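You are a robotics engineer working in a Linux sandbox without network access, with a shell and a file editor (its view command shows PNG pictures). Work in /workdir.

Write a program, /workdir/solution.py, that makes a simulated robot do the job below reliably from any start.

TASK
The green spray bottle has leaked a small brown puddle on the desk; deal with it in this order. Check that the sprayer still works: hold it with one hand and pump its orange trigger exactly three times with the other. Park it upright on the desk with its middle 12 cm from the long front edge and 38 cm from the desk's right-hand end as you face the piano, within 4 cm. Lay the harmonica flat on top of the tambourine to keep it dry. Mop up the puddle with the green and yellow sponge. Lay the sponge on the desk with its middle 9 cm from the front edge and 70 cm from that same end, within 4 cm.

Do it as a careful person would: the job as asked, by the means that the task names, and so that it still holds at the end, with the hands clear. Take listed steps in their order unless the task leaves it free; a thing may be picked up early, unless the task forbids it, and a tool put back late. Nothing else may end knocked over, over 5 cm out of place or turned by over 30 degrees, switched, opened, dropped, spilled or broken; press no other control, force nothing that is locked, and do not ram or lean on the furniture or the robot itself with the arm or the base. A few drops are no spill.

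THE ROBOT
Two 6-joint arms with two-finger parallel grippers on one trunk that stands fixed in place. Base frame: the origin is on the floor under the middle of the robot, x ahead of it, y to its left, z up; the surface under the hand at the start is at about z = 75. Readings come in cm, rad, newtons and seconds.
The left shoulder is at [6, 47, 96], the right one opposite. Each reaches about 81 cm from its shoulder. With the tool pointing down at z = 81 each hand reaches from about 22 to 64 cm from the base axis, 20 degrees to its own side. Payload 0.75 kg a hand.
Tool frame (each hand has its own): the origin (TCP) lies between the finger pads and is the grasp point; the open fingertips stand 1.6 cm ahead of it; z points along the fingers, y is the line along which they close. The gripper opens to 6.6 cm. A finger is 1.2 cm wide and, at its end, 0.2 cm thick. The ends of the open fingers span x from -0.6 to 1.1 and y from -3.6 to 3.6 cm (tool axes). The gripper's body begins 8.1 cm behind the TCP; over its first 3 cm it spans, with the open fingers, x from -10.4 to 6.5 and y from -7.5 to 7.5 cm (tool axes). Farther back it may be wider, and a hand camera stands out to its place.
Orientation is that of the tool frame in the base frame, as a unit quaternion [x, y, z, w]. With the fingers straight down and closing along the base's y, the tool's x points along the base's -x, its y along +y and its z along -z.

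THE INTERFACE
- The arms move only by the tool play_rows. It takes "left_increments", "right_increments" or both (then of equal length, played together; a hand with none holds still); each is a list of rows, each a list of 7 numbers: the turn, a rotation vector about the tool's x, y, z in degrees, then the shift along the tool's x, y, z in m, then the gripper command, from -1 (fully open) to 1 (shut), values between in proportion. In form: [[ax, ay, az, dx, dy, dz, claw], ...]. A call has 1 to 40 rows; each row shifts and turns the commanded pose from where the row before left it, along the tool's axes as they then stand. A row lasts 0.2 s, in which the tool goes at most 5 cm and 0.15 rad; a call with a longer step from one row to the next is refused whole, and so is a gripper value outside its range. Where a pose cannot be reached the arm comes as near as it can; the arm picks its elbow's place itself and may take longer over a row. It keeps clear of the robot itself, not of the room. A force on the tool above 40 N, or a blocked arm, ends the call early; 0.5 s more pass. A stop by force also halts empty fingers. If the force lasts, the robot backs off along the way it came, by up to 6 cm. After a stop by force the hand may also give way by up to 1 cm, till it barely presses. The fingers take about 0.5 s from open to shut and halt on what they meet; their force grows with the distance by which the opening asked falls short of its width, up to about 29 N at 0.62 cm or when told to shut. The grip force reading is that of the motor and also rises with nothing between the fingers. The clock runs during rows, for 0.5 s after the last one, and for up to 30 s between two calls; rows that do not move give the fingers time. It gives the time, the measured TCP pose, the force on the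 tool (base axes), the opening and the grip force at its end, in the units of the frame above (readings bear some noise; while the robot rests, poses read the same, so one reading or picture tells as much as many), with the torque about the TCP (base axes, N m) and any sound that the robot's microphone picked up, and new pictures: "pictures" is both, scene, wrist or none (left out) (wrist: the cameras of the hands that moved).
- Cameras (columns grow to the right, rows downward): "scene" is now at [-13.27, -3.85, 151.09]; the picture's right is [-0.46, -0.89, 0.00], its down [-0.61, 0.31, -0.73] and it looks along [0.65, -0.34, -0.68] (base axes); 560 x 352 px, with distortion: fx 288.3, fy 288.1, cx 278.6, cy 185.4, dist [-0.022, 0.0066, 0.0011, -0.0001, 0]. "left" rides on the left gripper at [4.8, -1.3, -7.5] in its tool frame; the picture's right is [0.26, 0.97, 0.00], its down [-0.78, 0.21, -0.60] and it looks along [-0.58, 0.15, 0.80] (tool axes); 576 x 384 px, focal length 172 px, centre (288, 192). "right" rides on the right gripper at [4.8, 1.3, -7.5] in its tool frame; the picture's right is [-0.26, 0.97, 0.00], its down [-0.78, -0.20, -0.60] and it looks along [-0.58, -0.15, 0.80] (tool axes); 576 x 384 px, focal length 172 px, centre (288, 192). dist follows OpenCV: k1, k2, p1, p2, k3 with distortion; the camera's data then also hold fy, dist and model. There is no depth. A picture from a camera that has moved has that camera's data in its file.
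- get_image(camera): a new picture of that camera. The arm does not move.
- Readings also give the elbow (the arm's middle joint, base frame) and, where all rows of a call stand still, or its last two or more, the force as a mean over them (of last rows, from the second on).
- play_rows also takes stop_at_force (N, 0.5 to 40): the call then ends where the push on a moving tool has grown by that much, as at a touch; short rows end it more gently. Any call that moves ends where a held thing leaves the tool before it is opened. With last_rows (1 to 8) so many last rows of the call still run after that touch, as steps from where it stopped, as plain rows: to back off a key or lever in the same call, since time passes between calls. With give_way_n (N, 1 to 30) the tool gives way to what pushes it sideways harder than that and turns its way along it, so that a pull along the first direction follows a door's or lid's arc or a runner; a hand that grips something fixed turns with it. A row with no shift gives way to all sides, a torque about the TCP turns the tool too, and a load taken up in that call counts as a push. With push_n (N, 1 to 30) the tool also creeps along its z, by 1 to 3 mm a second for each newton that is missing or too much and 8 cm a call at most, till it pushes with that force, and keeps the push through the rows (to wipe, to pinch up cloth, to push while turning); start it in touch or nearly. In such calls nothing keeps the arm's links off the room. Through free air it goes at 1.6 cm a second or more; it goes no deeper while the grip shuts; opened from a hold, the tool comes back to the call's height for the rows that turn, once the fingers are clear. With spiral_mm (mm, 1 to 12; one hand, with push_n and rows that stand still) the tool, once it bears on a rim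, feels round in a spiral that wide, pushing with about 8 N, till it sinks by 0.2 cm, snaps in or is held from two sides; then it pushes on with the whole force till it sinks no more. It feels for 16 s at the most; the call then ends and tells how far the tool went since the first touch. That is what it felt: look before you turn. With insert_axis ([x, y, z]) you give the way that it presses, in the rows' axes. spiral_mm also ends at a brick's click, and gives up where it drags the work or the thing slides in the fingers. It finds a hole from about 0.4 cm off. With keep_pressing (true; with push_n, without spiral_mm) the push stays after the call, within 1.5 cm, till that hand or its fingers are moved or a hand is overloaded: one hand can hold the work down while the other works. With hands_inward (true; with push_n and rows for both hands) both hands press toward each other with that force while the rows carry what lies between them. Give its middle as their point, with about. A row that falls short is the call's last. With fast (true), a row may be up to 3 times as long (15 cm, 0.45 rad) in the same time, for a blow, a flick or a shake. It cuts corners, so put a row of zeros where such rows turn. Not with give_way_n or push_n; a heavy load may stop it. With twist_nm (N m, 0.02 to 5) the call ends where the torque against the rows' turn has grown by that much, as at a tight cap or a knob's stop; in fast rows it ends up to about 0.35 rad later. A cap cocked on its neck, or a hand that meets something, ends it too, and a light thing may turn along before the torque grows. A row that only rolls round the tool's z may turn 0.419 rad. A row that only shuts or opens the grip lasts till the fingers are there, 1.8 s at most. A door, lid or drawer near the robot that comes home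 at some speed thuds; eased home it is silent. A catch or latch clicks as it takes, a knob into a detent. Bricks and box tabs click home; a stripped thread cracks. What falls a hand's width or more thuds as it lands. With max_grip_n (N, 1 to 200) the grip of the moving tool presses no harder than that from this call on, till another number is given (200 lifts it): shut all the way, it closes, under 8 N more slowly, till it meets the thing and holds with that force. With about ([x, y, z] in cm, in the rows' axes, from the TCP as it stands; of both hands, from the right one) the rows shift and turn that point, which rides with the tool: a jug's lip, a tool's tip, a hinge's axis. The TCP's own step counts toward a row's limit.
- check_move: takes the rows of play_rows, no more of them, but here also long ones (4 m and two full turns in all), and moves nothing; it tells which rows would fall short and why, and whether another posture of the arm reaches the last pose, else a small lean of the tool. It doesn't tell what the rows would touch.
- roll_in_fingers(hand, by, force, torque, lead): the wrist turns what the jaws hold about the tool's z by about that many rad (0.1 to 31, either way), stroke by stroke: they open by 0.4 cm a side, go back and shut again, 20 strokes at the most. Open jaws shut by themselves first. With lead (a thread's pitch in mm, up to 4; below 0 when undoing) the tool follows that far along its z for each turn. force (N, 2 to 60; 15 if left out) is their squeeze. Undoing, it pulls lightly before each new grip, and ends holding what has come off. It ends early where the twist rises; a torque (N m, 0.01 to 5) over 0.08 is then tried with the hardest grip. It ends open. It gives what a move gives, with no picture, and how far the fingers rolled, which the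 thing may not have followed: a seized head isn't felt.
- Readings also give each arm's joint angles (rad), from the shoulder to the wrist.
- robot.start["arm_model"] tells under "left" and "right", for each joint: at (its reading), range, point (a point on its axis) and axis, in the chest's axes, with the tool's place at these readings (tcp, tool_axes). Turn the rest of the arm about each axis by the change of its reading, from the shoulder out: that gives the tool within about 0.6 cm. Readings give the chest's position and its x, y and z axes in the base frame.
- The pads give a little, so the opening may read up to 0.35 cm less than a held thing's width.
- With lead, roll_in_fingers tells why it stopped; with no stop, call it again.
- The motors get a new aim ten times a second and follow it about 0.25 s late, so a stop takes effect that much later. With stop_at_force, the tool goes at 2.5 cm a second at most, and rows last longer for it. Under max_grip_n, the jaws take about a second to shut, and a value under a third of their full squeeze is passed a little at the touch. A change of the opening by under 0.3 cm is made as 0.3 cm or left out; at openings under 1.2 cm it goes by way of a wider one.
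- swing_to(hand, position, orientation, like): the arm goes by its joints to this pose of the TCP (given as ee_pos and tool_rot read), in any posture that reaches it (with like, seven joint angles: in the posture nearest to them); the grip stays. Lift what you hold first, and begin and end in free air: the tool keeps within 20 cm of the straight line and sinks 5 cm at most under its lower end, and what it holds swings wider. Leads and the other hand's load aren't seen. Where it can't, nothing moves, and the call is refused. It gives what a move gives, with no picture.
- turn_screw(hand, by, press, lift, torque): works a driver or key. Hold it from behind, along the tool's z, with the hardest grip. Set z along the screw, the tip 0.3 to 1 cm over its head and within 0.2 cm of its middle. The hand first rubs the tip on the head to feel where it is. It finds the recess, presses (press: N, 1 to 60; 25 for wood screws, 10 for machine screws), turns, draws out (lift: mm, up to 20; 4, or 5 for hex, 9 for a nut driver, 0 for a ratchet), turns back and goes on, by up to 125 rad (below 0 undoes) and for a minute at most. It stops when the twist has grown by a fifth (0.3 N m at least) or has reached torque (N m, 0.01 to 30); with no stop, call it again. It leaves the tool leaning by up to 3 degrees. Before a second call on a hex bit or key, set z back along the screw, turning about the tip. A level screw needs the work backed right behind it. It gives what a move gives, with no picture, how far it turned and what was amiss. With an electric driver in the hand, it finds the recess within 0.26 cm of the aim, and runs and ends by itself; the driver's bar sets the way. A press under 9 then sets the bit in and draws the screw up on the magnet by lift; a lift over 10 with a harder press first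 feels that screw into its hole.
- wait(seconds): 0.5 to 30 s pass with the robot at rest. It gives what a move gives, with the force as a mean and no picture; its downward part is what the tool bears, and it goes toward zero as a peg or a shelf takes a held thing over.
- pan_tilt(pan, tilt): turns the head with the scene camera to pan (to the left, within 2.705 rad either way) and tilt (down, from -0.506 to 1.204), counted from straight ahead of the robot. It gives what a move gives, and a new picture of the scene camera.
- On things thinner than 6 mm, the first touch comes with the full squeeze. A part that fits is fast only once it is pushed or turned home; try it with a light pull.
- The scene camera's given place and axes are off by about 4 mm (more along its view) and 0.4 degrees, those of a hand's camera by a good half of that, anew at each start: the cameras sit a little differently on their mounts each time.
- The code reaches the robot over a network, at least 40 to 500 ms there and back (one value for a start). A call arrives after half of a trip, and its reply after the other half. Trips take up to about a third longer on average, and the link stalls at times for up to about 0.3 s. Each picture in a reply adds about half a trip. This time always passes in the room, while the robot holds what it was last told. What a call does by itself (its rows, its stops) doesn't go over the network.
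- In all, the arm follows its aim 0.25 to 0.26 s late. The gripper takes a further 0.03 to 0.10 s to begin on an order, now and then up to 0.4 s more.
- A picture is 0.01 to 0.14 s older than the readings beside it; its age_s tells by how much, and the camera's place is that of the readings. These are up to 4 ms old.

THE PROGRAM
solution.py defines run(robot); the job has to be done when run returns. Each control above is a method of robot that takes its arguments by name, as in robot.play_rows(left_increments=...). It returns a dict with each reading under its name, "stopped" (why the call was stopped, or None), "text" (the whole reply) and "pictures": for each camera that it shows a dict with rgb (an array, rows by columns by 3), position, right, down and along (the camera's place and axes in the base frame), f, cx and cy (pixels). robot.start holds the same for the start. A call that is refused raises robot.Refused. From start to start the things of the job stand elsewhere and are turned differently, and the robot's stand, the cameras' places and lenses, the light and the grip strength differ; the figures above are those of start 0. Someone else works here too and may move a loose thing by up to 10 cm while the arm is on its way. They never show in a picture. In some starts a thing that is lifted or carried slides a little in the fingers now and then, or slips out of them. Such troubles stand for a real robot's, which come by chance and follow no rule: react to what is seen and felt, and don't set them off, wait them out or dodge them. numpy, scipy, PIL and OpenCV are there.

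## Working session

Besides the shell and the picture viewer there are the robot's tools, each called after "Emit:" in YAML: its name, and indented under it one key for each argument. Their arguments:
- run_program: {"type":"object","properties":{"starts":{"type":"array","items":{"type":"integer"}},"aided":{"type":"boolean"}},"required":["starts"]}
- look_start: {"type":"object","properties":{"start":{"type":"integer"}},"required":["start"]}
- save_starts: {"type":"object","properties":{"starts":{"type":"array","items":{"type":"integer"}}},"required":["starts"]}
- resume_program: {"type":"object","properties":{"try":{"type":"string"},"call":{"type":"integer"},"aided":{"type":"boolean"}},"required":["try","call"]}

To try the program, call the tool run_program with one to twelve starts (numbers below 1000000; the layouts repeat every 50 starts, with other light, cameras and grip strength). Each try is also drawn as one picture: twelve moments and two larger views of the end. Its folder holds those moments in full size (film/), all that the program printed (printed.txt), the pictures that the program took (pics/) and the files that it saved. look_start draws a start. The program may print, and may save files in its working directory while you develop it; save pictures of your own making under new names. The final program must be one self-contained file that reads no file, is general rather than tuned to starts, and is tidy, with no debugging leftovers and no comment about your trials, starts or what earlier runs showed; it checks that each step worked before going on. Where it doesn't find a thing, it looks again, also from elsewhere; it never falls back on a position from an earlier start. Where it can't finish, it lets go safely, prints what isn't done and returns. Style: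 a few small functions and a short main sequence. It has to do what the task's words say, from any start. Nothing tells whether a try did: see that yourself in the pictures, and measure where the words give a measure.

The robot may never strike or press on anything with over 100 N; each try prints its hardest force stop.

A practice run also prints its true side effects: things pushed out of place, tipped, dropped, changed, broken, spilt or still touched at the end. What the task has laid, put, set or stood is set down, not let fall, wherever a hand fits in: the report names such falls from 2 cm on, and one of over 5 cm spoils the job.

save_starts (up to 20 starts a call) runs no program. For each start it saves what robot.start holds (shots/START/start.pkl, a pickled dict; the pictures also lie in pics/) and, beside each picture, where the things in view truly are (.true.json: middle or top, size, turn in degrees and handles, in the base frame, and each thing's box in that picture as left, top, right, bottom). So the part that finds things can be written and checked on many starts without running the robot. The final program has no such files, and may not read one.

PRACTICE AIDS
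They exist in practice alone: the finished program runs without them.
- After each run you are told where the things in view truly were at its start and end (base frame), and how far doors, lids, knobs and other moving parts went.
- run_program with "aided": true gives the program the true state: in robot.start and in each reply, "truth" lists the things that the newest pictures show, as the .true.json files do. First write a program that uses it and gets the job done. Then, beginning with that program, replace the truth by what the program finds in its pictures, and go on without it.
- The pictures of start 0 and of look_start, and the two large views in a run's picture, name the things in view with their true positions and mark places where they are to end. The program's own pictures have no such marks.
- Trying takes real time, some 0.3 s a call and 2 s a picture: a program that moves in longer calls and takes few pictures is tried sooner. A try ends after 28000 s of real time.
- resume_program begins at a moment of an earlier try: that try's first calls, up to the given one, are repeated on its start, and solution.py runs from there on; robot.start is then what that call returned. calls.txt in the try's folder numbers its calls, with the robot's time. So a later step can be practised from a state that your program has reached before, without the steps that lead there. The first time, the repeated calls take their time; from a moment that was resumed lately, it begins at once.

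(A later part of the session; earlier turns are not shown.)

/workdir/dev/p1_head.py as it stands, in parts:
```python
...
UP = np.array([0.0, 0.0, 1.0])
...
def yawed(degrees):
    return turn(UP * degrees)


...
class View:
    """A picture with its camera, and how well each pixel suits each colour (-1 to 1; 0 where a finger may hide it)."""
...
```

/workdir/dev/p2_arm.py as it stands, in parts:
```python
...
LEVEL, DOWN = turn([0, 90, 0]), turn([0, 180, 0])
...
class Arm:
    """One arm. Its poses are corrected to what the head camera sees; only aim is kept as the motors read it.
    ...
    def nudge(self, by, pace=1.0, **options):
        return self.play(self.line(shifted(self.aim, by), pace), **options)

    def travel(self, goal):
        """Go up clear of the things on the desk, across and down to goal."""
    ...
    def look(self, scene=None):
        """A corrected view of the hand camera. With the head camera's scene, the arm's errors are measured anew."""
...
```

```bash
cd /workdir; cat dev/show.py dev/viz.py dev/c1.py dev/t1.py; cat shots/0/*.true.json 2>/dev/null | head -5; ls shots/0 shots/0/pics
```

```text
import sys,pickle,glob; sys.path.insert(0,'dev'); sys.path.insert(0,'.')
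import numpy as np, cv2
from viz import montage
import solution as S
def load(run):
    d=glob.glob(f'runs/{int(run):03d}_*')[0]; return pickle.load(open(d+'/log.pkl','rb'))
def shapes(): return {v.name:v for v in vars(S).values() if isinstance(v,S.Shape)}
def draw(im,view,shape,pose,col=(255,0,255),z=1,o=(0,0)):
    for c,p in shape.parts:
        h=cv2.convexHull((((view.project(pose[0]+p@pose[1].T)-o+.5)*z-.5)*16).astype(np.int32)); cv2.polylines(im,[h],True,col,1,cv2.LINE_AA,4)
if __name__=='__main__':
    st,log,fits=load(sys.argv[1])[:3]; ims=[]
    for a in sys.argv[2:]:
        k=int(a.rstrip('z'))-1
        for cam,p in log[k][2]['pictures'].items():
            z,o=(1,np.zeros(2))
            fs=[f for f in fits if f[0]==k]
            if a.endswith('z'): z,o=(2,np.array([150,50.])) if cam!='scene' else (2,np.array([130,80.]))
            im=cv2.warpAffine(p['rgb'],np.column_stack([np.eye(2)*z,(-o+.5)*z-.5]),(560,384),flags=cv2.INTER_CUBIC)
            for f in fs:
                v=S.View(p,f[4]); v.origin,v.axes=f[2],f[3]; draw(im,v,shapes()[f[1]],f[5][0],z=z,o=o)
            cv2.putText(im,a,(3,14),0,0.5,(255,255,0)); ims.append(im)
    montage(ims,min(3,len(ims)),'tmp/a.png')
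import pickle,cv2,numpy as np
np.set_printoptions(precision=2, suppress=True, linewidth=160)
def project(p,P):
    d=np.asarray(P,float)-p['position']; z=d@p['along']; u=d@p['right']/z; v=d@p['down']/z
    if 'dist' in p:
        k1,k2,p1,p2,k3=p['dist']; r=u*u+v*v; g=1+k1*r+k2*r*r+k3*r**3
        u,v=u*g+2*p1*u*v+p2*(r+2*u*u),v*g+p1*(r+2*v*v)+2*p2*u*v
    return np.stack([p['f']*u+p['cx'],p.get('fy',p['f'])*v+p['cy']],-1)
def rect(p,o,ex,ey,xr,yr,s,grid=1):
    X,Y=np.meshgrid(np.arange(xr[0],xr[1],1/s),np.arange(yr[1],yr[0],-1/s))
    uv=project(p,np.asarray(o)+X[...,None]*ex+Y[...,None]*ey).astype(np.float32)
    im=cv2.remap(p['rgb'],uv[...,0],uv[...,1],cv2.INTER_CUBIC)
    if grid:
      o=im.copy()
      for x in range(int(np.ceil(xr[0]/grid)*grid),int(xr[1]),grid):
        c=int((x-xr[0])*s); cv2.line(o,(c,0),(c,im.shape[0]),(0,255,255),1); cv2.putText(im,str(x),(c+1,10),0,0.35,(255,255,255))
      for y in range(int(np.ceil(yr[0]/grid)*grid),int(yr[1]),grid):
        c=int((yr[1]-y)*s); cv2.line(o,(0,c),(im.shape[1],c),(0,255,255),1); cv2.putText(im,str(y),(1,c-1),0,0.35,(255,255,255))
      im=cv2.addWeighted(im,0.75,o,0.25,0)
    return im
def montage(ims,n,path):
    h=max(i.shape[0] for i in ims); w=max(i.shape[1] for i in ims)
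    ims=[cv2.copyMakeBorder(i,0,h-i.shape[0],0,w-i.shape[1],0) for i in ims]
    while len(ims)%n: ims.append(np.zeros_like(ims[0]))
    cv2.imwrite(path,np.vstack([np.hstack(ims[i:i+n]) for i in range(0,len(ims),n)])[...,::-1])
import sys; sys.path.insert(0,'dev')
from viz import *; import json
def truth(s):
    th={}
    for c in ['scene','left','right']:
        for t in json.load(open(f'shots/{s}/pics/000_{c}.true.json'))['things']: th[t['name']]=t
    return th
if __name__=='__main__':
  rows=[]
  for s in range(30):
    d=pickle.load(open(f'shots/{s}/start.pkl','rb')); p=d['pictures']['scene']; th=truth(s)
    def col(P,r=1):
        u,v=np.round(project(p,P)).astype(int); return np.median(p['rgb'][v-r:v+r+1,u-r:u+r+1].reshape(-1,3),0)
    X,Y=np.meshgrid(np.arange(26,45.),np.arange(-40,25.)); uv=np.round(project(p,np.stack([X,Y,75+0*X],-1))).astype(int).reshape(-1,2)
    uv=uv[(uv[:,0]>0)&(uv[:,1]<352)]
    wood=np.median(p['rgb'][uv[:,1],uv[:,0]],0)
    b=np.array(th['plant mister']['centre']); 
    sp=col(np.array(th['sponge']['centre'])+[0,0,1.6]); bo=col(b+[0,0,-2]); hd=col(b+[0,0,11],0); ta=col(np.array(th['tambourine']['centre'])+[-3,3,2.4]); ha=col(np.array(th['harmonica']['centre'])+[0.5,0,1],0)
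    g=np.array([120,88,52])/wood
    f=lambda c:'%3d %3d %3d'%tuple(c*g)
    if s%2==0: print(s,'wood',wood,'| sp',f(sp),'| bot',f(bo),'| head',f(hd),'| tam',f(ta),'| harm',f(ha))
import sys,time; sys.path.insert(0,'dev')
from viz import *; from c1 import truth
from p1_head import *
def true_pose(t):
    n=t['name']
    if n=='sponge':
        c=np.array(t['corners']); e=[c[1]-c[0],c[2]-c[1]]; e=max(e,key=lambda v:np.linalg.norm(v[:2]))
        return on_desk(t['centre'],heading(e))
    if n=='plant mister':
        R=yawed(t['yaw']+180); return on_desk(np.array(t['centre'])-1.15*R[:,0],t['yaw']+180)
    return on_desk(t['centre'],t['yaw'])
def draw(im,view,shape,pose,col=(255,0,255),z=1,o=(0,0)):
    for c,p in shape.parts:
        h=cv2.convexHull((((view.project(pose[0]+p@pose[1].T)-o+.5)*z-.5)*16).astype(np.int32)); cv2.polylines(im,[h],True,col,1,cv2.LINE_AA,4)
SH={'plant mister':BOTTLE,'sponge':SPONGE,'harmonica':HARMONICA,'tambourine':TAMBOURINE}
if __name__=='__main__':
  for s in range(0,30):
    d=pickle.load(open(f'shots/{s}/start.pkl','rb')); v=View(d['pictures']['scene']); th=truth(s); out=f'{s:2d}'
    t0=time.time()
    for n,sh in SH.items():
        p,q=search(v,sh); tp=true_pose(th[n]); m=360 if sh is BOTTLE else 180
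        out+=' | %s %5.1f %5.1f %4.0f q%.2f'%(n[:4],*(p[0]-tp[0])[:2],0 if sh is TAMBOURINE else (heading(p[1][:,0])-heading(tp[1][:,0])+m/2)%m-m/2,q)
    print(out,'%.1fs'%(time.time()-t0))
shots/0:
pics
start.pkl

shots/0/pics:
000_left.json
000_left.png
000_left.true.json
000_right.json
000_right.png
000_right.true.json
000_scene.json
000_scene.png
000_scene.true.json
```

View /workdir/start0/pics/000_scene.png

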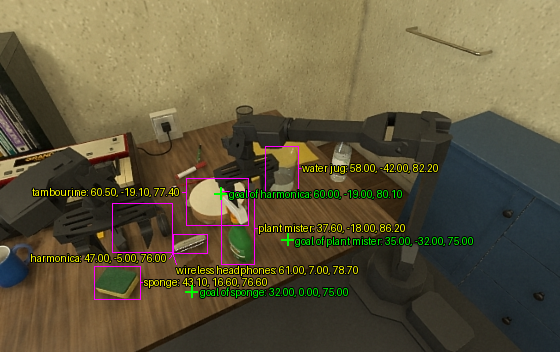

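View /workdir/runs/005_start0/film.png

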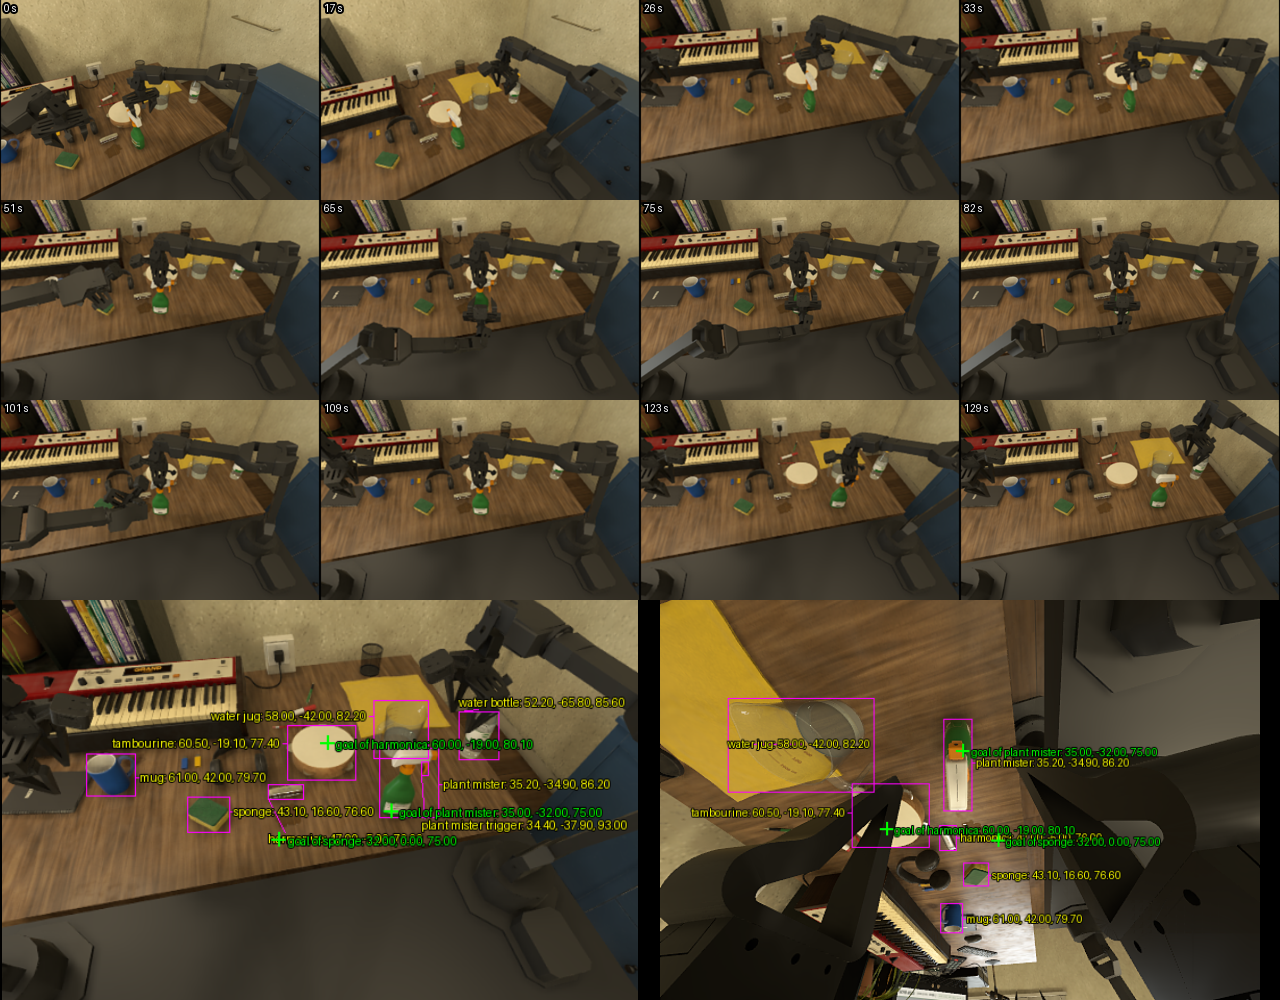

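```bash
cd /workdir; cat runs/005_start0/printed.txt | cut -c1-260; cat runs/005_start0/calls.txt | cut -c1-120; cat shots/0/pics/000_scene.true.json | head -c 3500
```

```text
[6 18s] register left [-0.07  1.35  0.42] [ 0.62 -1.51 -3.84] 0.87 lens [0. 0. 0.] 0.70
[7 18s] register right [-0.34  1.27 -0.38] [ 1.79 -0.2   0.8 ] 0.83 lens [0. 0. 0.] 0.70
[7 18s] bottle [ 36.1  -17.11  75.  ] 8.15 0.62
[8 26s] hover right [ 36.24 -17.29 102.12] miss [ 0.15  0.22 -0.22] lag [-0.15 -0.22  0.22] F [-11.1, -12.0, -5.5] w 6.59 0.10
[9 26s] register right [-0.01  0.05  0.34] [ 0.1  -0.66 -0.05] 0.92 lens [-0.08  0.27  0.03] 0.70
[9 26s] bottle [ 36.4  -17.15  74.17] 12.36 0.42
[12 30s] grasp right [ 36.75 -17.26  95.07] miss [-0.05  0.18 -0.01] lag [0.05 0.1  0.65] F [2.5, 3.0, 6.7] w 6.59 0.10
[13 33s] shut right [ 36.78 -17.28  94.86] miss None lag [0.08 0.08 0.44] F [-3.9, -3.1, 1.5] w 2.37 28.90
[17 36s] up right [ 36.74 -16.95  97.52] miss [-0.04 -0.13  0.04] lag [-0.11 -0.19 -2.08] F [6.4, 4.1, -10.4] w 2.37 28.70
[18 42s] spot right [ 32.98 -11.55  98.69] miss [-0.06  0.26 -0.29] lag [ 0.06 -0.26 -0.21] F [-9.7, -13.6, -9.2] w 2.37 29.40
[23 63s] standoff left [ 24.99 -10.36  93.69] miss [-0.13 -0.12 -0.39] lag [0.13 0.12 0.39] F [-0.5, 21.8, 4.8] w 6.59 0.10
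[24 63s] b [ 35.88 -10.38  79.14] [-104.78   -1.75    3.57] 0.32
[30 68s] short 5 True left [29.77 -9.86 94.76] miss [ 0.04 -0.09 -0.12] lag [ 0.3   0.18 -2.02] F [0.6, 3.6, -5.8] w 6.59 0.10
[31 68s] b [ 36.26 -10.14  79.27] [-103.81   -0.69    4.07] 0.29
[34 72s] short 3.0 True left [ 31.93 -10.59  94.91] miss [ 0.    0.06 -0.07] lag [-0.04 -0.06  0.46] F [-1.9, 10.7, 4.4] w 6.59 0.10
[35 72s] b [ 36.47 -10.07  79.45] [-102.58   -0.45    4.2 ] 0.34
[36 73s] short 2.4 True left [ 32.59 -10.75  94.96] miss [0.1  0.01 0.08] lag [-0.14 -0.07  0.38] F [-3.4, 23.2, 4.7] w 6.59 0.20
[37 73s] b [36.74 -9.92 79.53] [-101.31   -0.1     4.89] 0.30
[38 75s] in left [ 34.77 -11.09  95.22] miss [ 0.15 -0.07  0.04] lag [-0.29 -0.    0.34] F [-6.4, 26.0, 5.9] w 6.59 0.10
[41 77s] SOUND heard click
[41 77s] squeezed left [ 34.86 -10.66  94.24] miss None lag [-0.36 -0.36 -0.64] F [4.2, -27.4, -0.6] w 4.21 28.30
clock: 77.4
left_ee_pos: [34.93, -12.01, 93.82]
left_tool_rot: [0.046, 0.675, -0.084, 0.732]
left_contact_force: [4.2, -27.4, -0.6]
left_mean force: [3.94, -26.71, 0.06]
left_wrist_torque: [0.28, 0.09, 0.15]
left_width: 4.21
left_gripper_force: 28.3
left_joint angles: [1.403, 1.072, 0.0, 0.949, -1.806, 1.299, 2.114]
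left_elbow: [10.9, 18.19, 105.21]
right_ee_pos: [33.26, -12.57, 98.48]
right_tool_rot: [-0.605, 0.796, -0.016, -0.015]
right_contact_force: [-3.1, -1.8, -7.9]
right_mean force: [-2.55, -1.76, -7.3]
right_wrist_torque: [-0.36, 0.16, -0.07]
right_width: 2.37
right_gripper_force: 28.3
right_joint angles: [0.911, 0.314, 0.0, 1.398, -0.023, 1.466, -0.387]
right_elbow: [15.2, -35.21, 122.72]
left joints allow a turn about the tool's z of: [5.061, -0.873]
chest position: [0.01, -0.0, 95.99]
chest axes: [[1.0, 0.0, -0.0001], [0.0, 1.0, 0.0], [0.0001, 0.0, 1.0]]
head pan, tilt: [-0.19
[44 79s] open left [ 35.02 -11.05  95.22] miss None lag [-0.04  0.04  0.34] F [-5.8, 25.2, 5.3] w 6.59 0.10
[45 79s] b [37.18 -8.79 79.89] [-101.71    2.99    5.46] 0.32
[46 82s] SOUND heard click
[46 82s] squeezed left [ 34.99 -10.82  94.9 ] miss None lag [-0.23 -0.51 -0.02] F [3.8, -27.0, -0.3] w 4.56 24.30
[49 84s] open left [ 35.   -11.2   95.17] miss None lag [-0.06 -0.11  0.29] F [-4.0, 24.2, 5.4] w 6.59 0.10
[50 84s] b [37.5  -8.98 80.23] [-102.17    2.68    6.  ] 0.34
[51 87s] SOUND heard click
[51 87s] squeezed left [ 35.07 -10.73  94.22] miss None lag [-0.16 -0.42 -0.7 ] F [3.2, -26.4, -0.2] w 4.24 28.60
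[54 89s] open left [ 34.98 -11.2   95.09] miss None lag [-0.08 -0.11  0.21] F [-4.1, 24.7, 5.5] w 6.59 0.20
[55 89s] b [37.78 -9.19 80.36] [-102.69    2.18    6.53] 0.32
[61 117s] over right [ 34.95 -32.2   98.36] miss None lag [ 0.06  0.27 -0.94] F [13.3, 5.9, -3.7] w 2.37 29.10
[62 118s] low right [ 34.83 -32.33  97.55] miss None lag [-0.03  0.23 -0.59] F [13.0, 6.6, -2.3] w 2.37 28.90
[63 120s] STOPPED stopped in row 4 (right hand): the force on the tool changed by as much as was asked; the commanded pose now lies on the row's line, as far along as the tool got
[63 120s] touch right [ 34.72 -32.45  95.99] miss [ 0.2   0.16 -0.09] lag [0. 0. 0.] F [-5.1, -2.4, -7.6] w 2.37 29.10
clock: 119.5
left_ee_pos: [33.23, 34.63, 107.23]
left_tool_rot: [0.683, 0.73, -0.018, -0.01]
left_contact_force: [4.7, -0.5, 4.7]
left_wrist_torque: [0.06, 0.39, -0.02]
left_width: 6.59
left_gripper_force: 0.1
left_joint angles: [0.408, -0.178, 0.0, 1.728, 0.026, 1.623, -1.096]
left_elbow: [6.5, 46.
[64 120s] still right [ 34.71 -32.46  96.  ] miss [ 0.21  0.17 -0.1 ] lag [-0.01 -0.01  0.01] F [-5.2, -0.9, -8.3] w 2.37 28.60
[65 123s] open right [ 34.7 -32.5  96. ] miss [ 0.22  0.21 -0.1 ] lag [-0.02 -0.05  0.01] F [-4.1, -2.0, -2.8] w 6.59 0.00
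[66 126s] off right [ 34.86 -32.48 103.33] miss [ 0.06  0.19 -7.43] lag [ 0.14 -0.03 -0.66] F [-0.1, -1.6, -10.5] w 6.59 0.10
1 2.2 s play_rows
2 8.2 s play_rows
3 9.2 s play_rows
4 17.1 s play_rows
5 18.3 s pan_tilt
6 18.4 s get_image
7 18.9 s get_image
8 26.0 s play_rows
9 26.1 s get_image
10 28.2 s play_rows
11 28.9 s play_rows
12 30.3 s play_rows
13 32.6 s play_rows
14 32.7 s get_image
15 33.9 s play_rows
16 34.6 s play_rows
17 35.5 s play_rows
18 41.9 s play_rows
19 41.9 s get_image
20 50.5 s play_rows
21 59.1 s play_rows
22 61.6 s play_rows
23 63.0 s play_rows
24 63.0 s get_image
25 64.8 s play_rows
26 65.5 s play_rows
27 66.3 s play_rows
28 67.0 s play_rows
29 67.8 s play_rows
30 68.5 s play_rows
31 68.6 s get_image
32 70.2 s play_rows
33 71.1 s play_rows
34 71.9 s play_rows
35 71.9 s get_image
36 73.3 s play_rows
37 73.4 s get_image
38 75.0 s play_rows
39 75.1 s get_image
40 75.2 s get_image
41 77.4 s play_rows
42 77.4 s get_image
43 77.5 s get_image
44 79.3 s play_rows
45 79.3 s get_image
46 81.9 s play_rows
47 82.0 s get_image
48 82.0 s get_image
49 84.0 s play_rows
50 84.1 s get_image
51 87.0 s play_rows
52 87.0 s get_image
53 87.1 s get_image
54 88.9 s play_rows
55 88.9 s get_image
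56 92.0 s play_rows
57 100.6 s play_rows
58 109.1 s play_rows
59 111.8 s play_rows
60 115.9 s play_rows
61 116.7 s play_rows
62 117.6 s play_rows
63 119.5 s play_rows
64 120.2 s play_rows
65 123.2 s play_rows
66 125.6 s play_rows
67 128.5 s play_rows
68 128.6 s get_image
{"time_s": 0.0, "things": [{"name": "plant mister", "centre": [37.6, -18.0, 86.2], "size": [9.9, 5.2, 22.5], "yaw": -168.0, "tilt": 0, "foot_top_z": [75.0, 97.5], "box": [221, 191, 254, 264]}, {"name": "desk front strip", "top": [36.5, 45.0, 75.0], "size": [216.0, 23.0], "yaw": -90.0}, {"name": "harmonica", "centre": [47.0, -5.0, 76.0], "size": [10.2, 2.8, 2.1], "yaw": -90.0, "tilt": 0, "foot_top_z": [75.0, 77.1], "box": [173, 234, 207, 253]}, {"name": "tambourine", "centre": [60.5, -19.1, 77.4], "size": [20.6, 20.5, 4.8], "yaw": -90.0, "tilt": 0, "foot_top_z": [75.0, 79.8], "box": [186, 178, 248, 225]}, {"name": "sponge", "centre": [43.1, 16.6, 76.6], "corners": [[48.3, 18.0, 75.3], [43.8, 21.9, 75.3], [37.9, 15.2, 76.7], [42.4, 11.2, 75.3]], "top_z": 78.2, "box": [94, 266, 140, 299]}, {"name": "water jug", "centre": [58.0, -42.0, 82.2], "size": [17.3, 12.0, 14.5], "yaw": 110.0, "tilt": 0, "foot_top_z": [75.0, 89.5], "handles": [[55.2, -34.5, 83.0]], "box": [265, 146, 298, 193]}, {"name": "wireless headphones", "centre": [61.0, 7.0, 78.7], "size": [16.5, 18.3, 7.3], "yaw": -90.0, "tilt": 0, "foot_top_z": [75.0, 82.3], "handles": [[69.5, 7.0, 76.7]], "box": [112, 203, 172, 252]}]}
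```

```bash
cd /workdir; python dev/show.py 5 5 6 7 24 35 39
```

```text
(no output)
```

View /workdir/tmp/a.png

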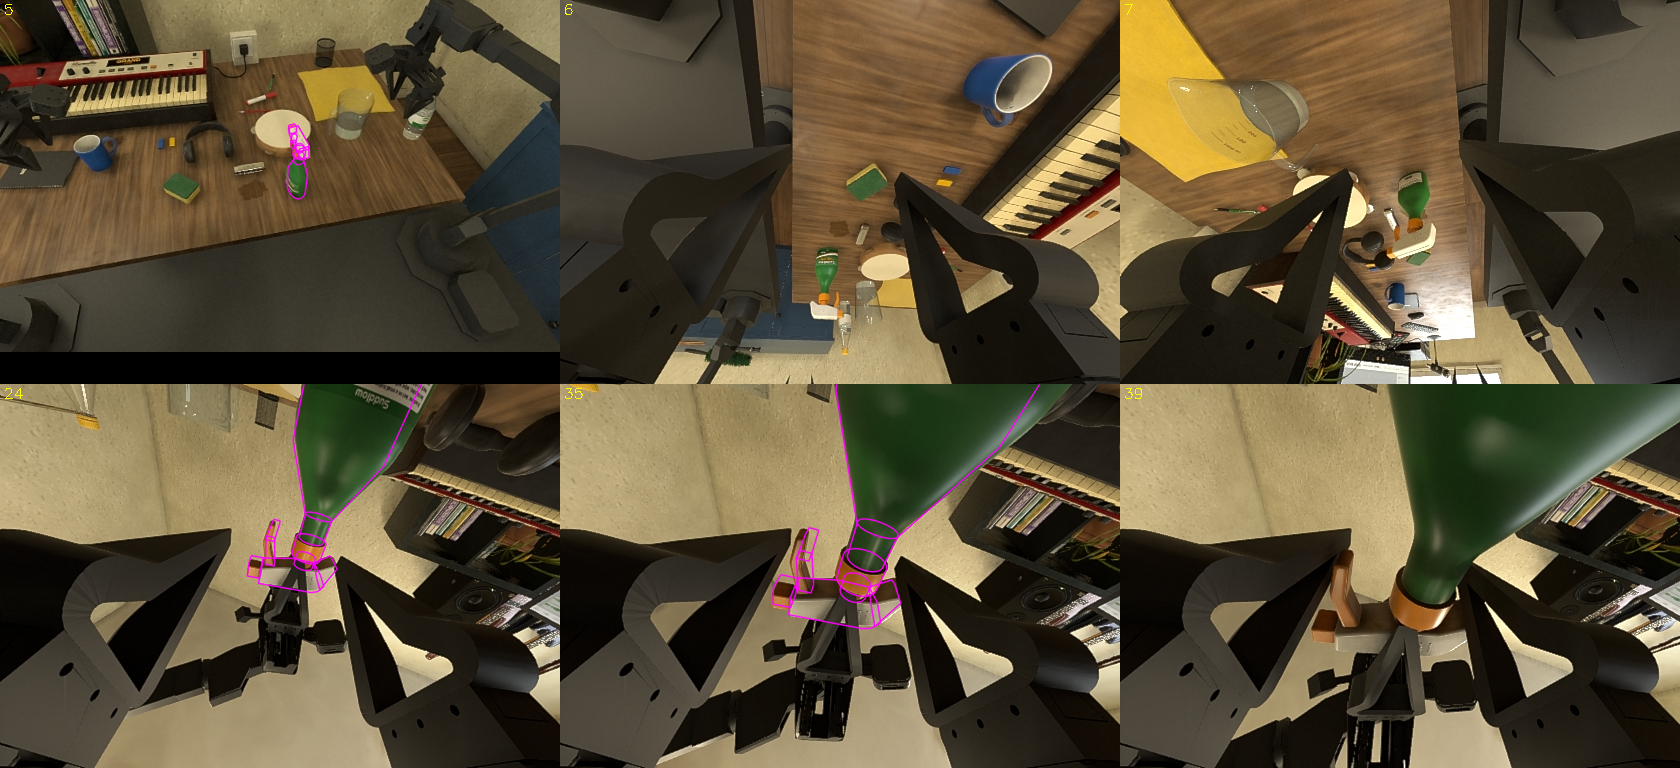

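```bash
cd /workdir; cat > dev/e4.py <<'EOF'


def run(robot):
    left, right = Arm(robot, 'left'), Arm(robot, 'right')
    rest = {left: (np.array([33., 36, 108]), yawed(-90) @ DOWN), right: (np.array([33., -40, 108]), yawed(90) @ DOWN)}
    for arm in (right, left):
        arm.nudge(UP * max(0, 107 - arm.aim[0][2]))
        arm.travel(rest[arm])
    scene = View(robot.pan_tilt(pan=-0.2, tilt=0.95)['pictures']['scene'])
    left.look(scene); right.look(scene)
    left.travel((np.array([32., 8, 106]), yawed(-30) @ DOWN))
    left.look(scene)
EOF
cat dev/p1_head.py dev/p2_arm.py dev/e4.py dev/debug.py > solution.py
```

```text
(no output)
```

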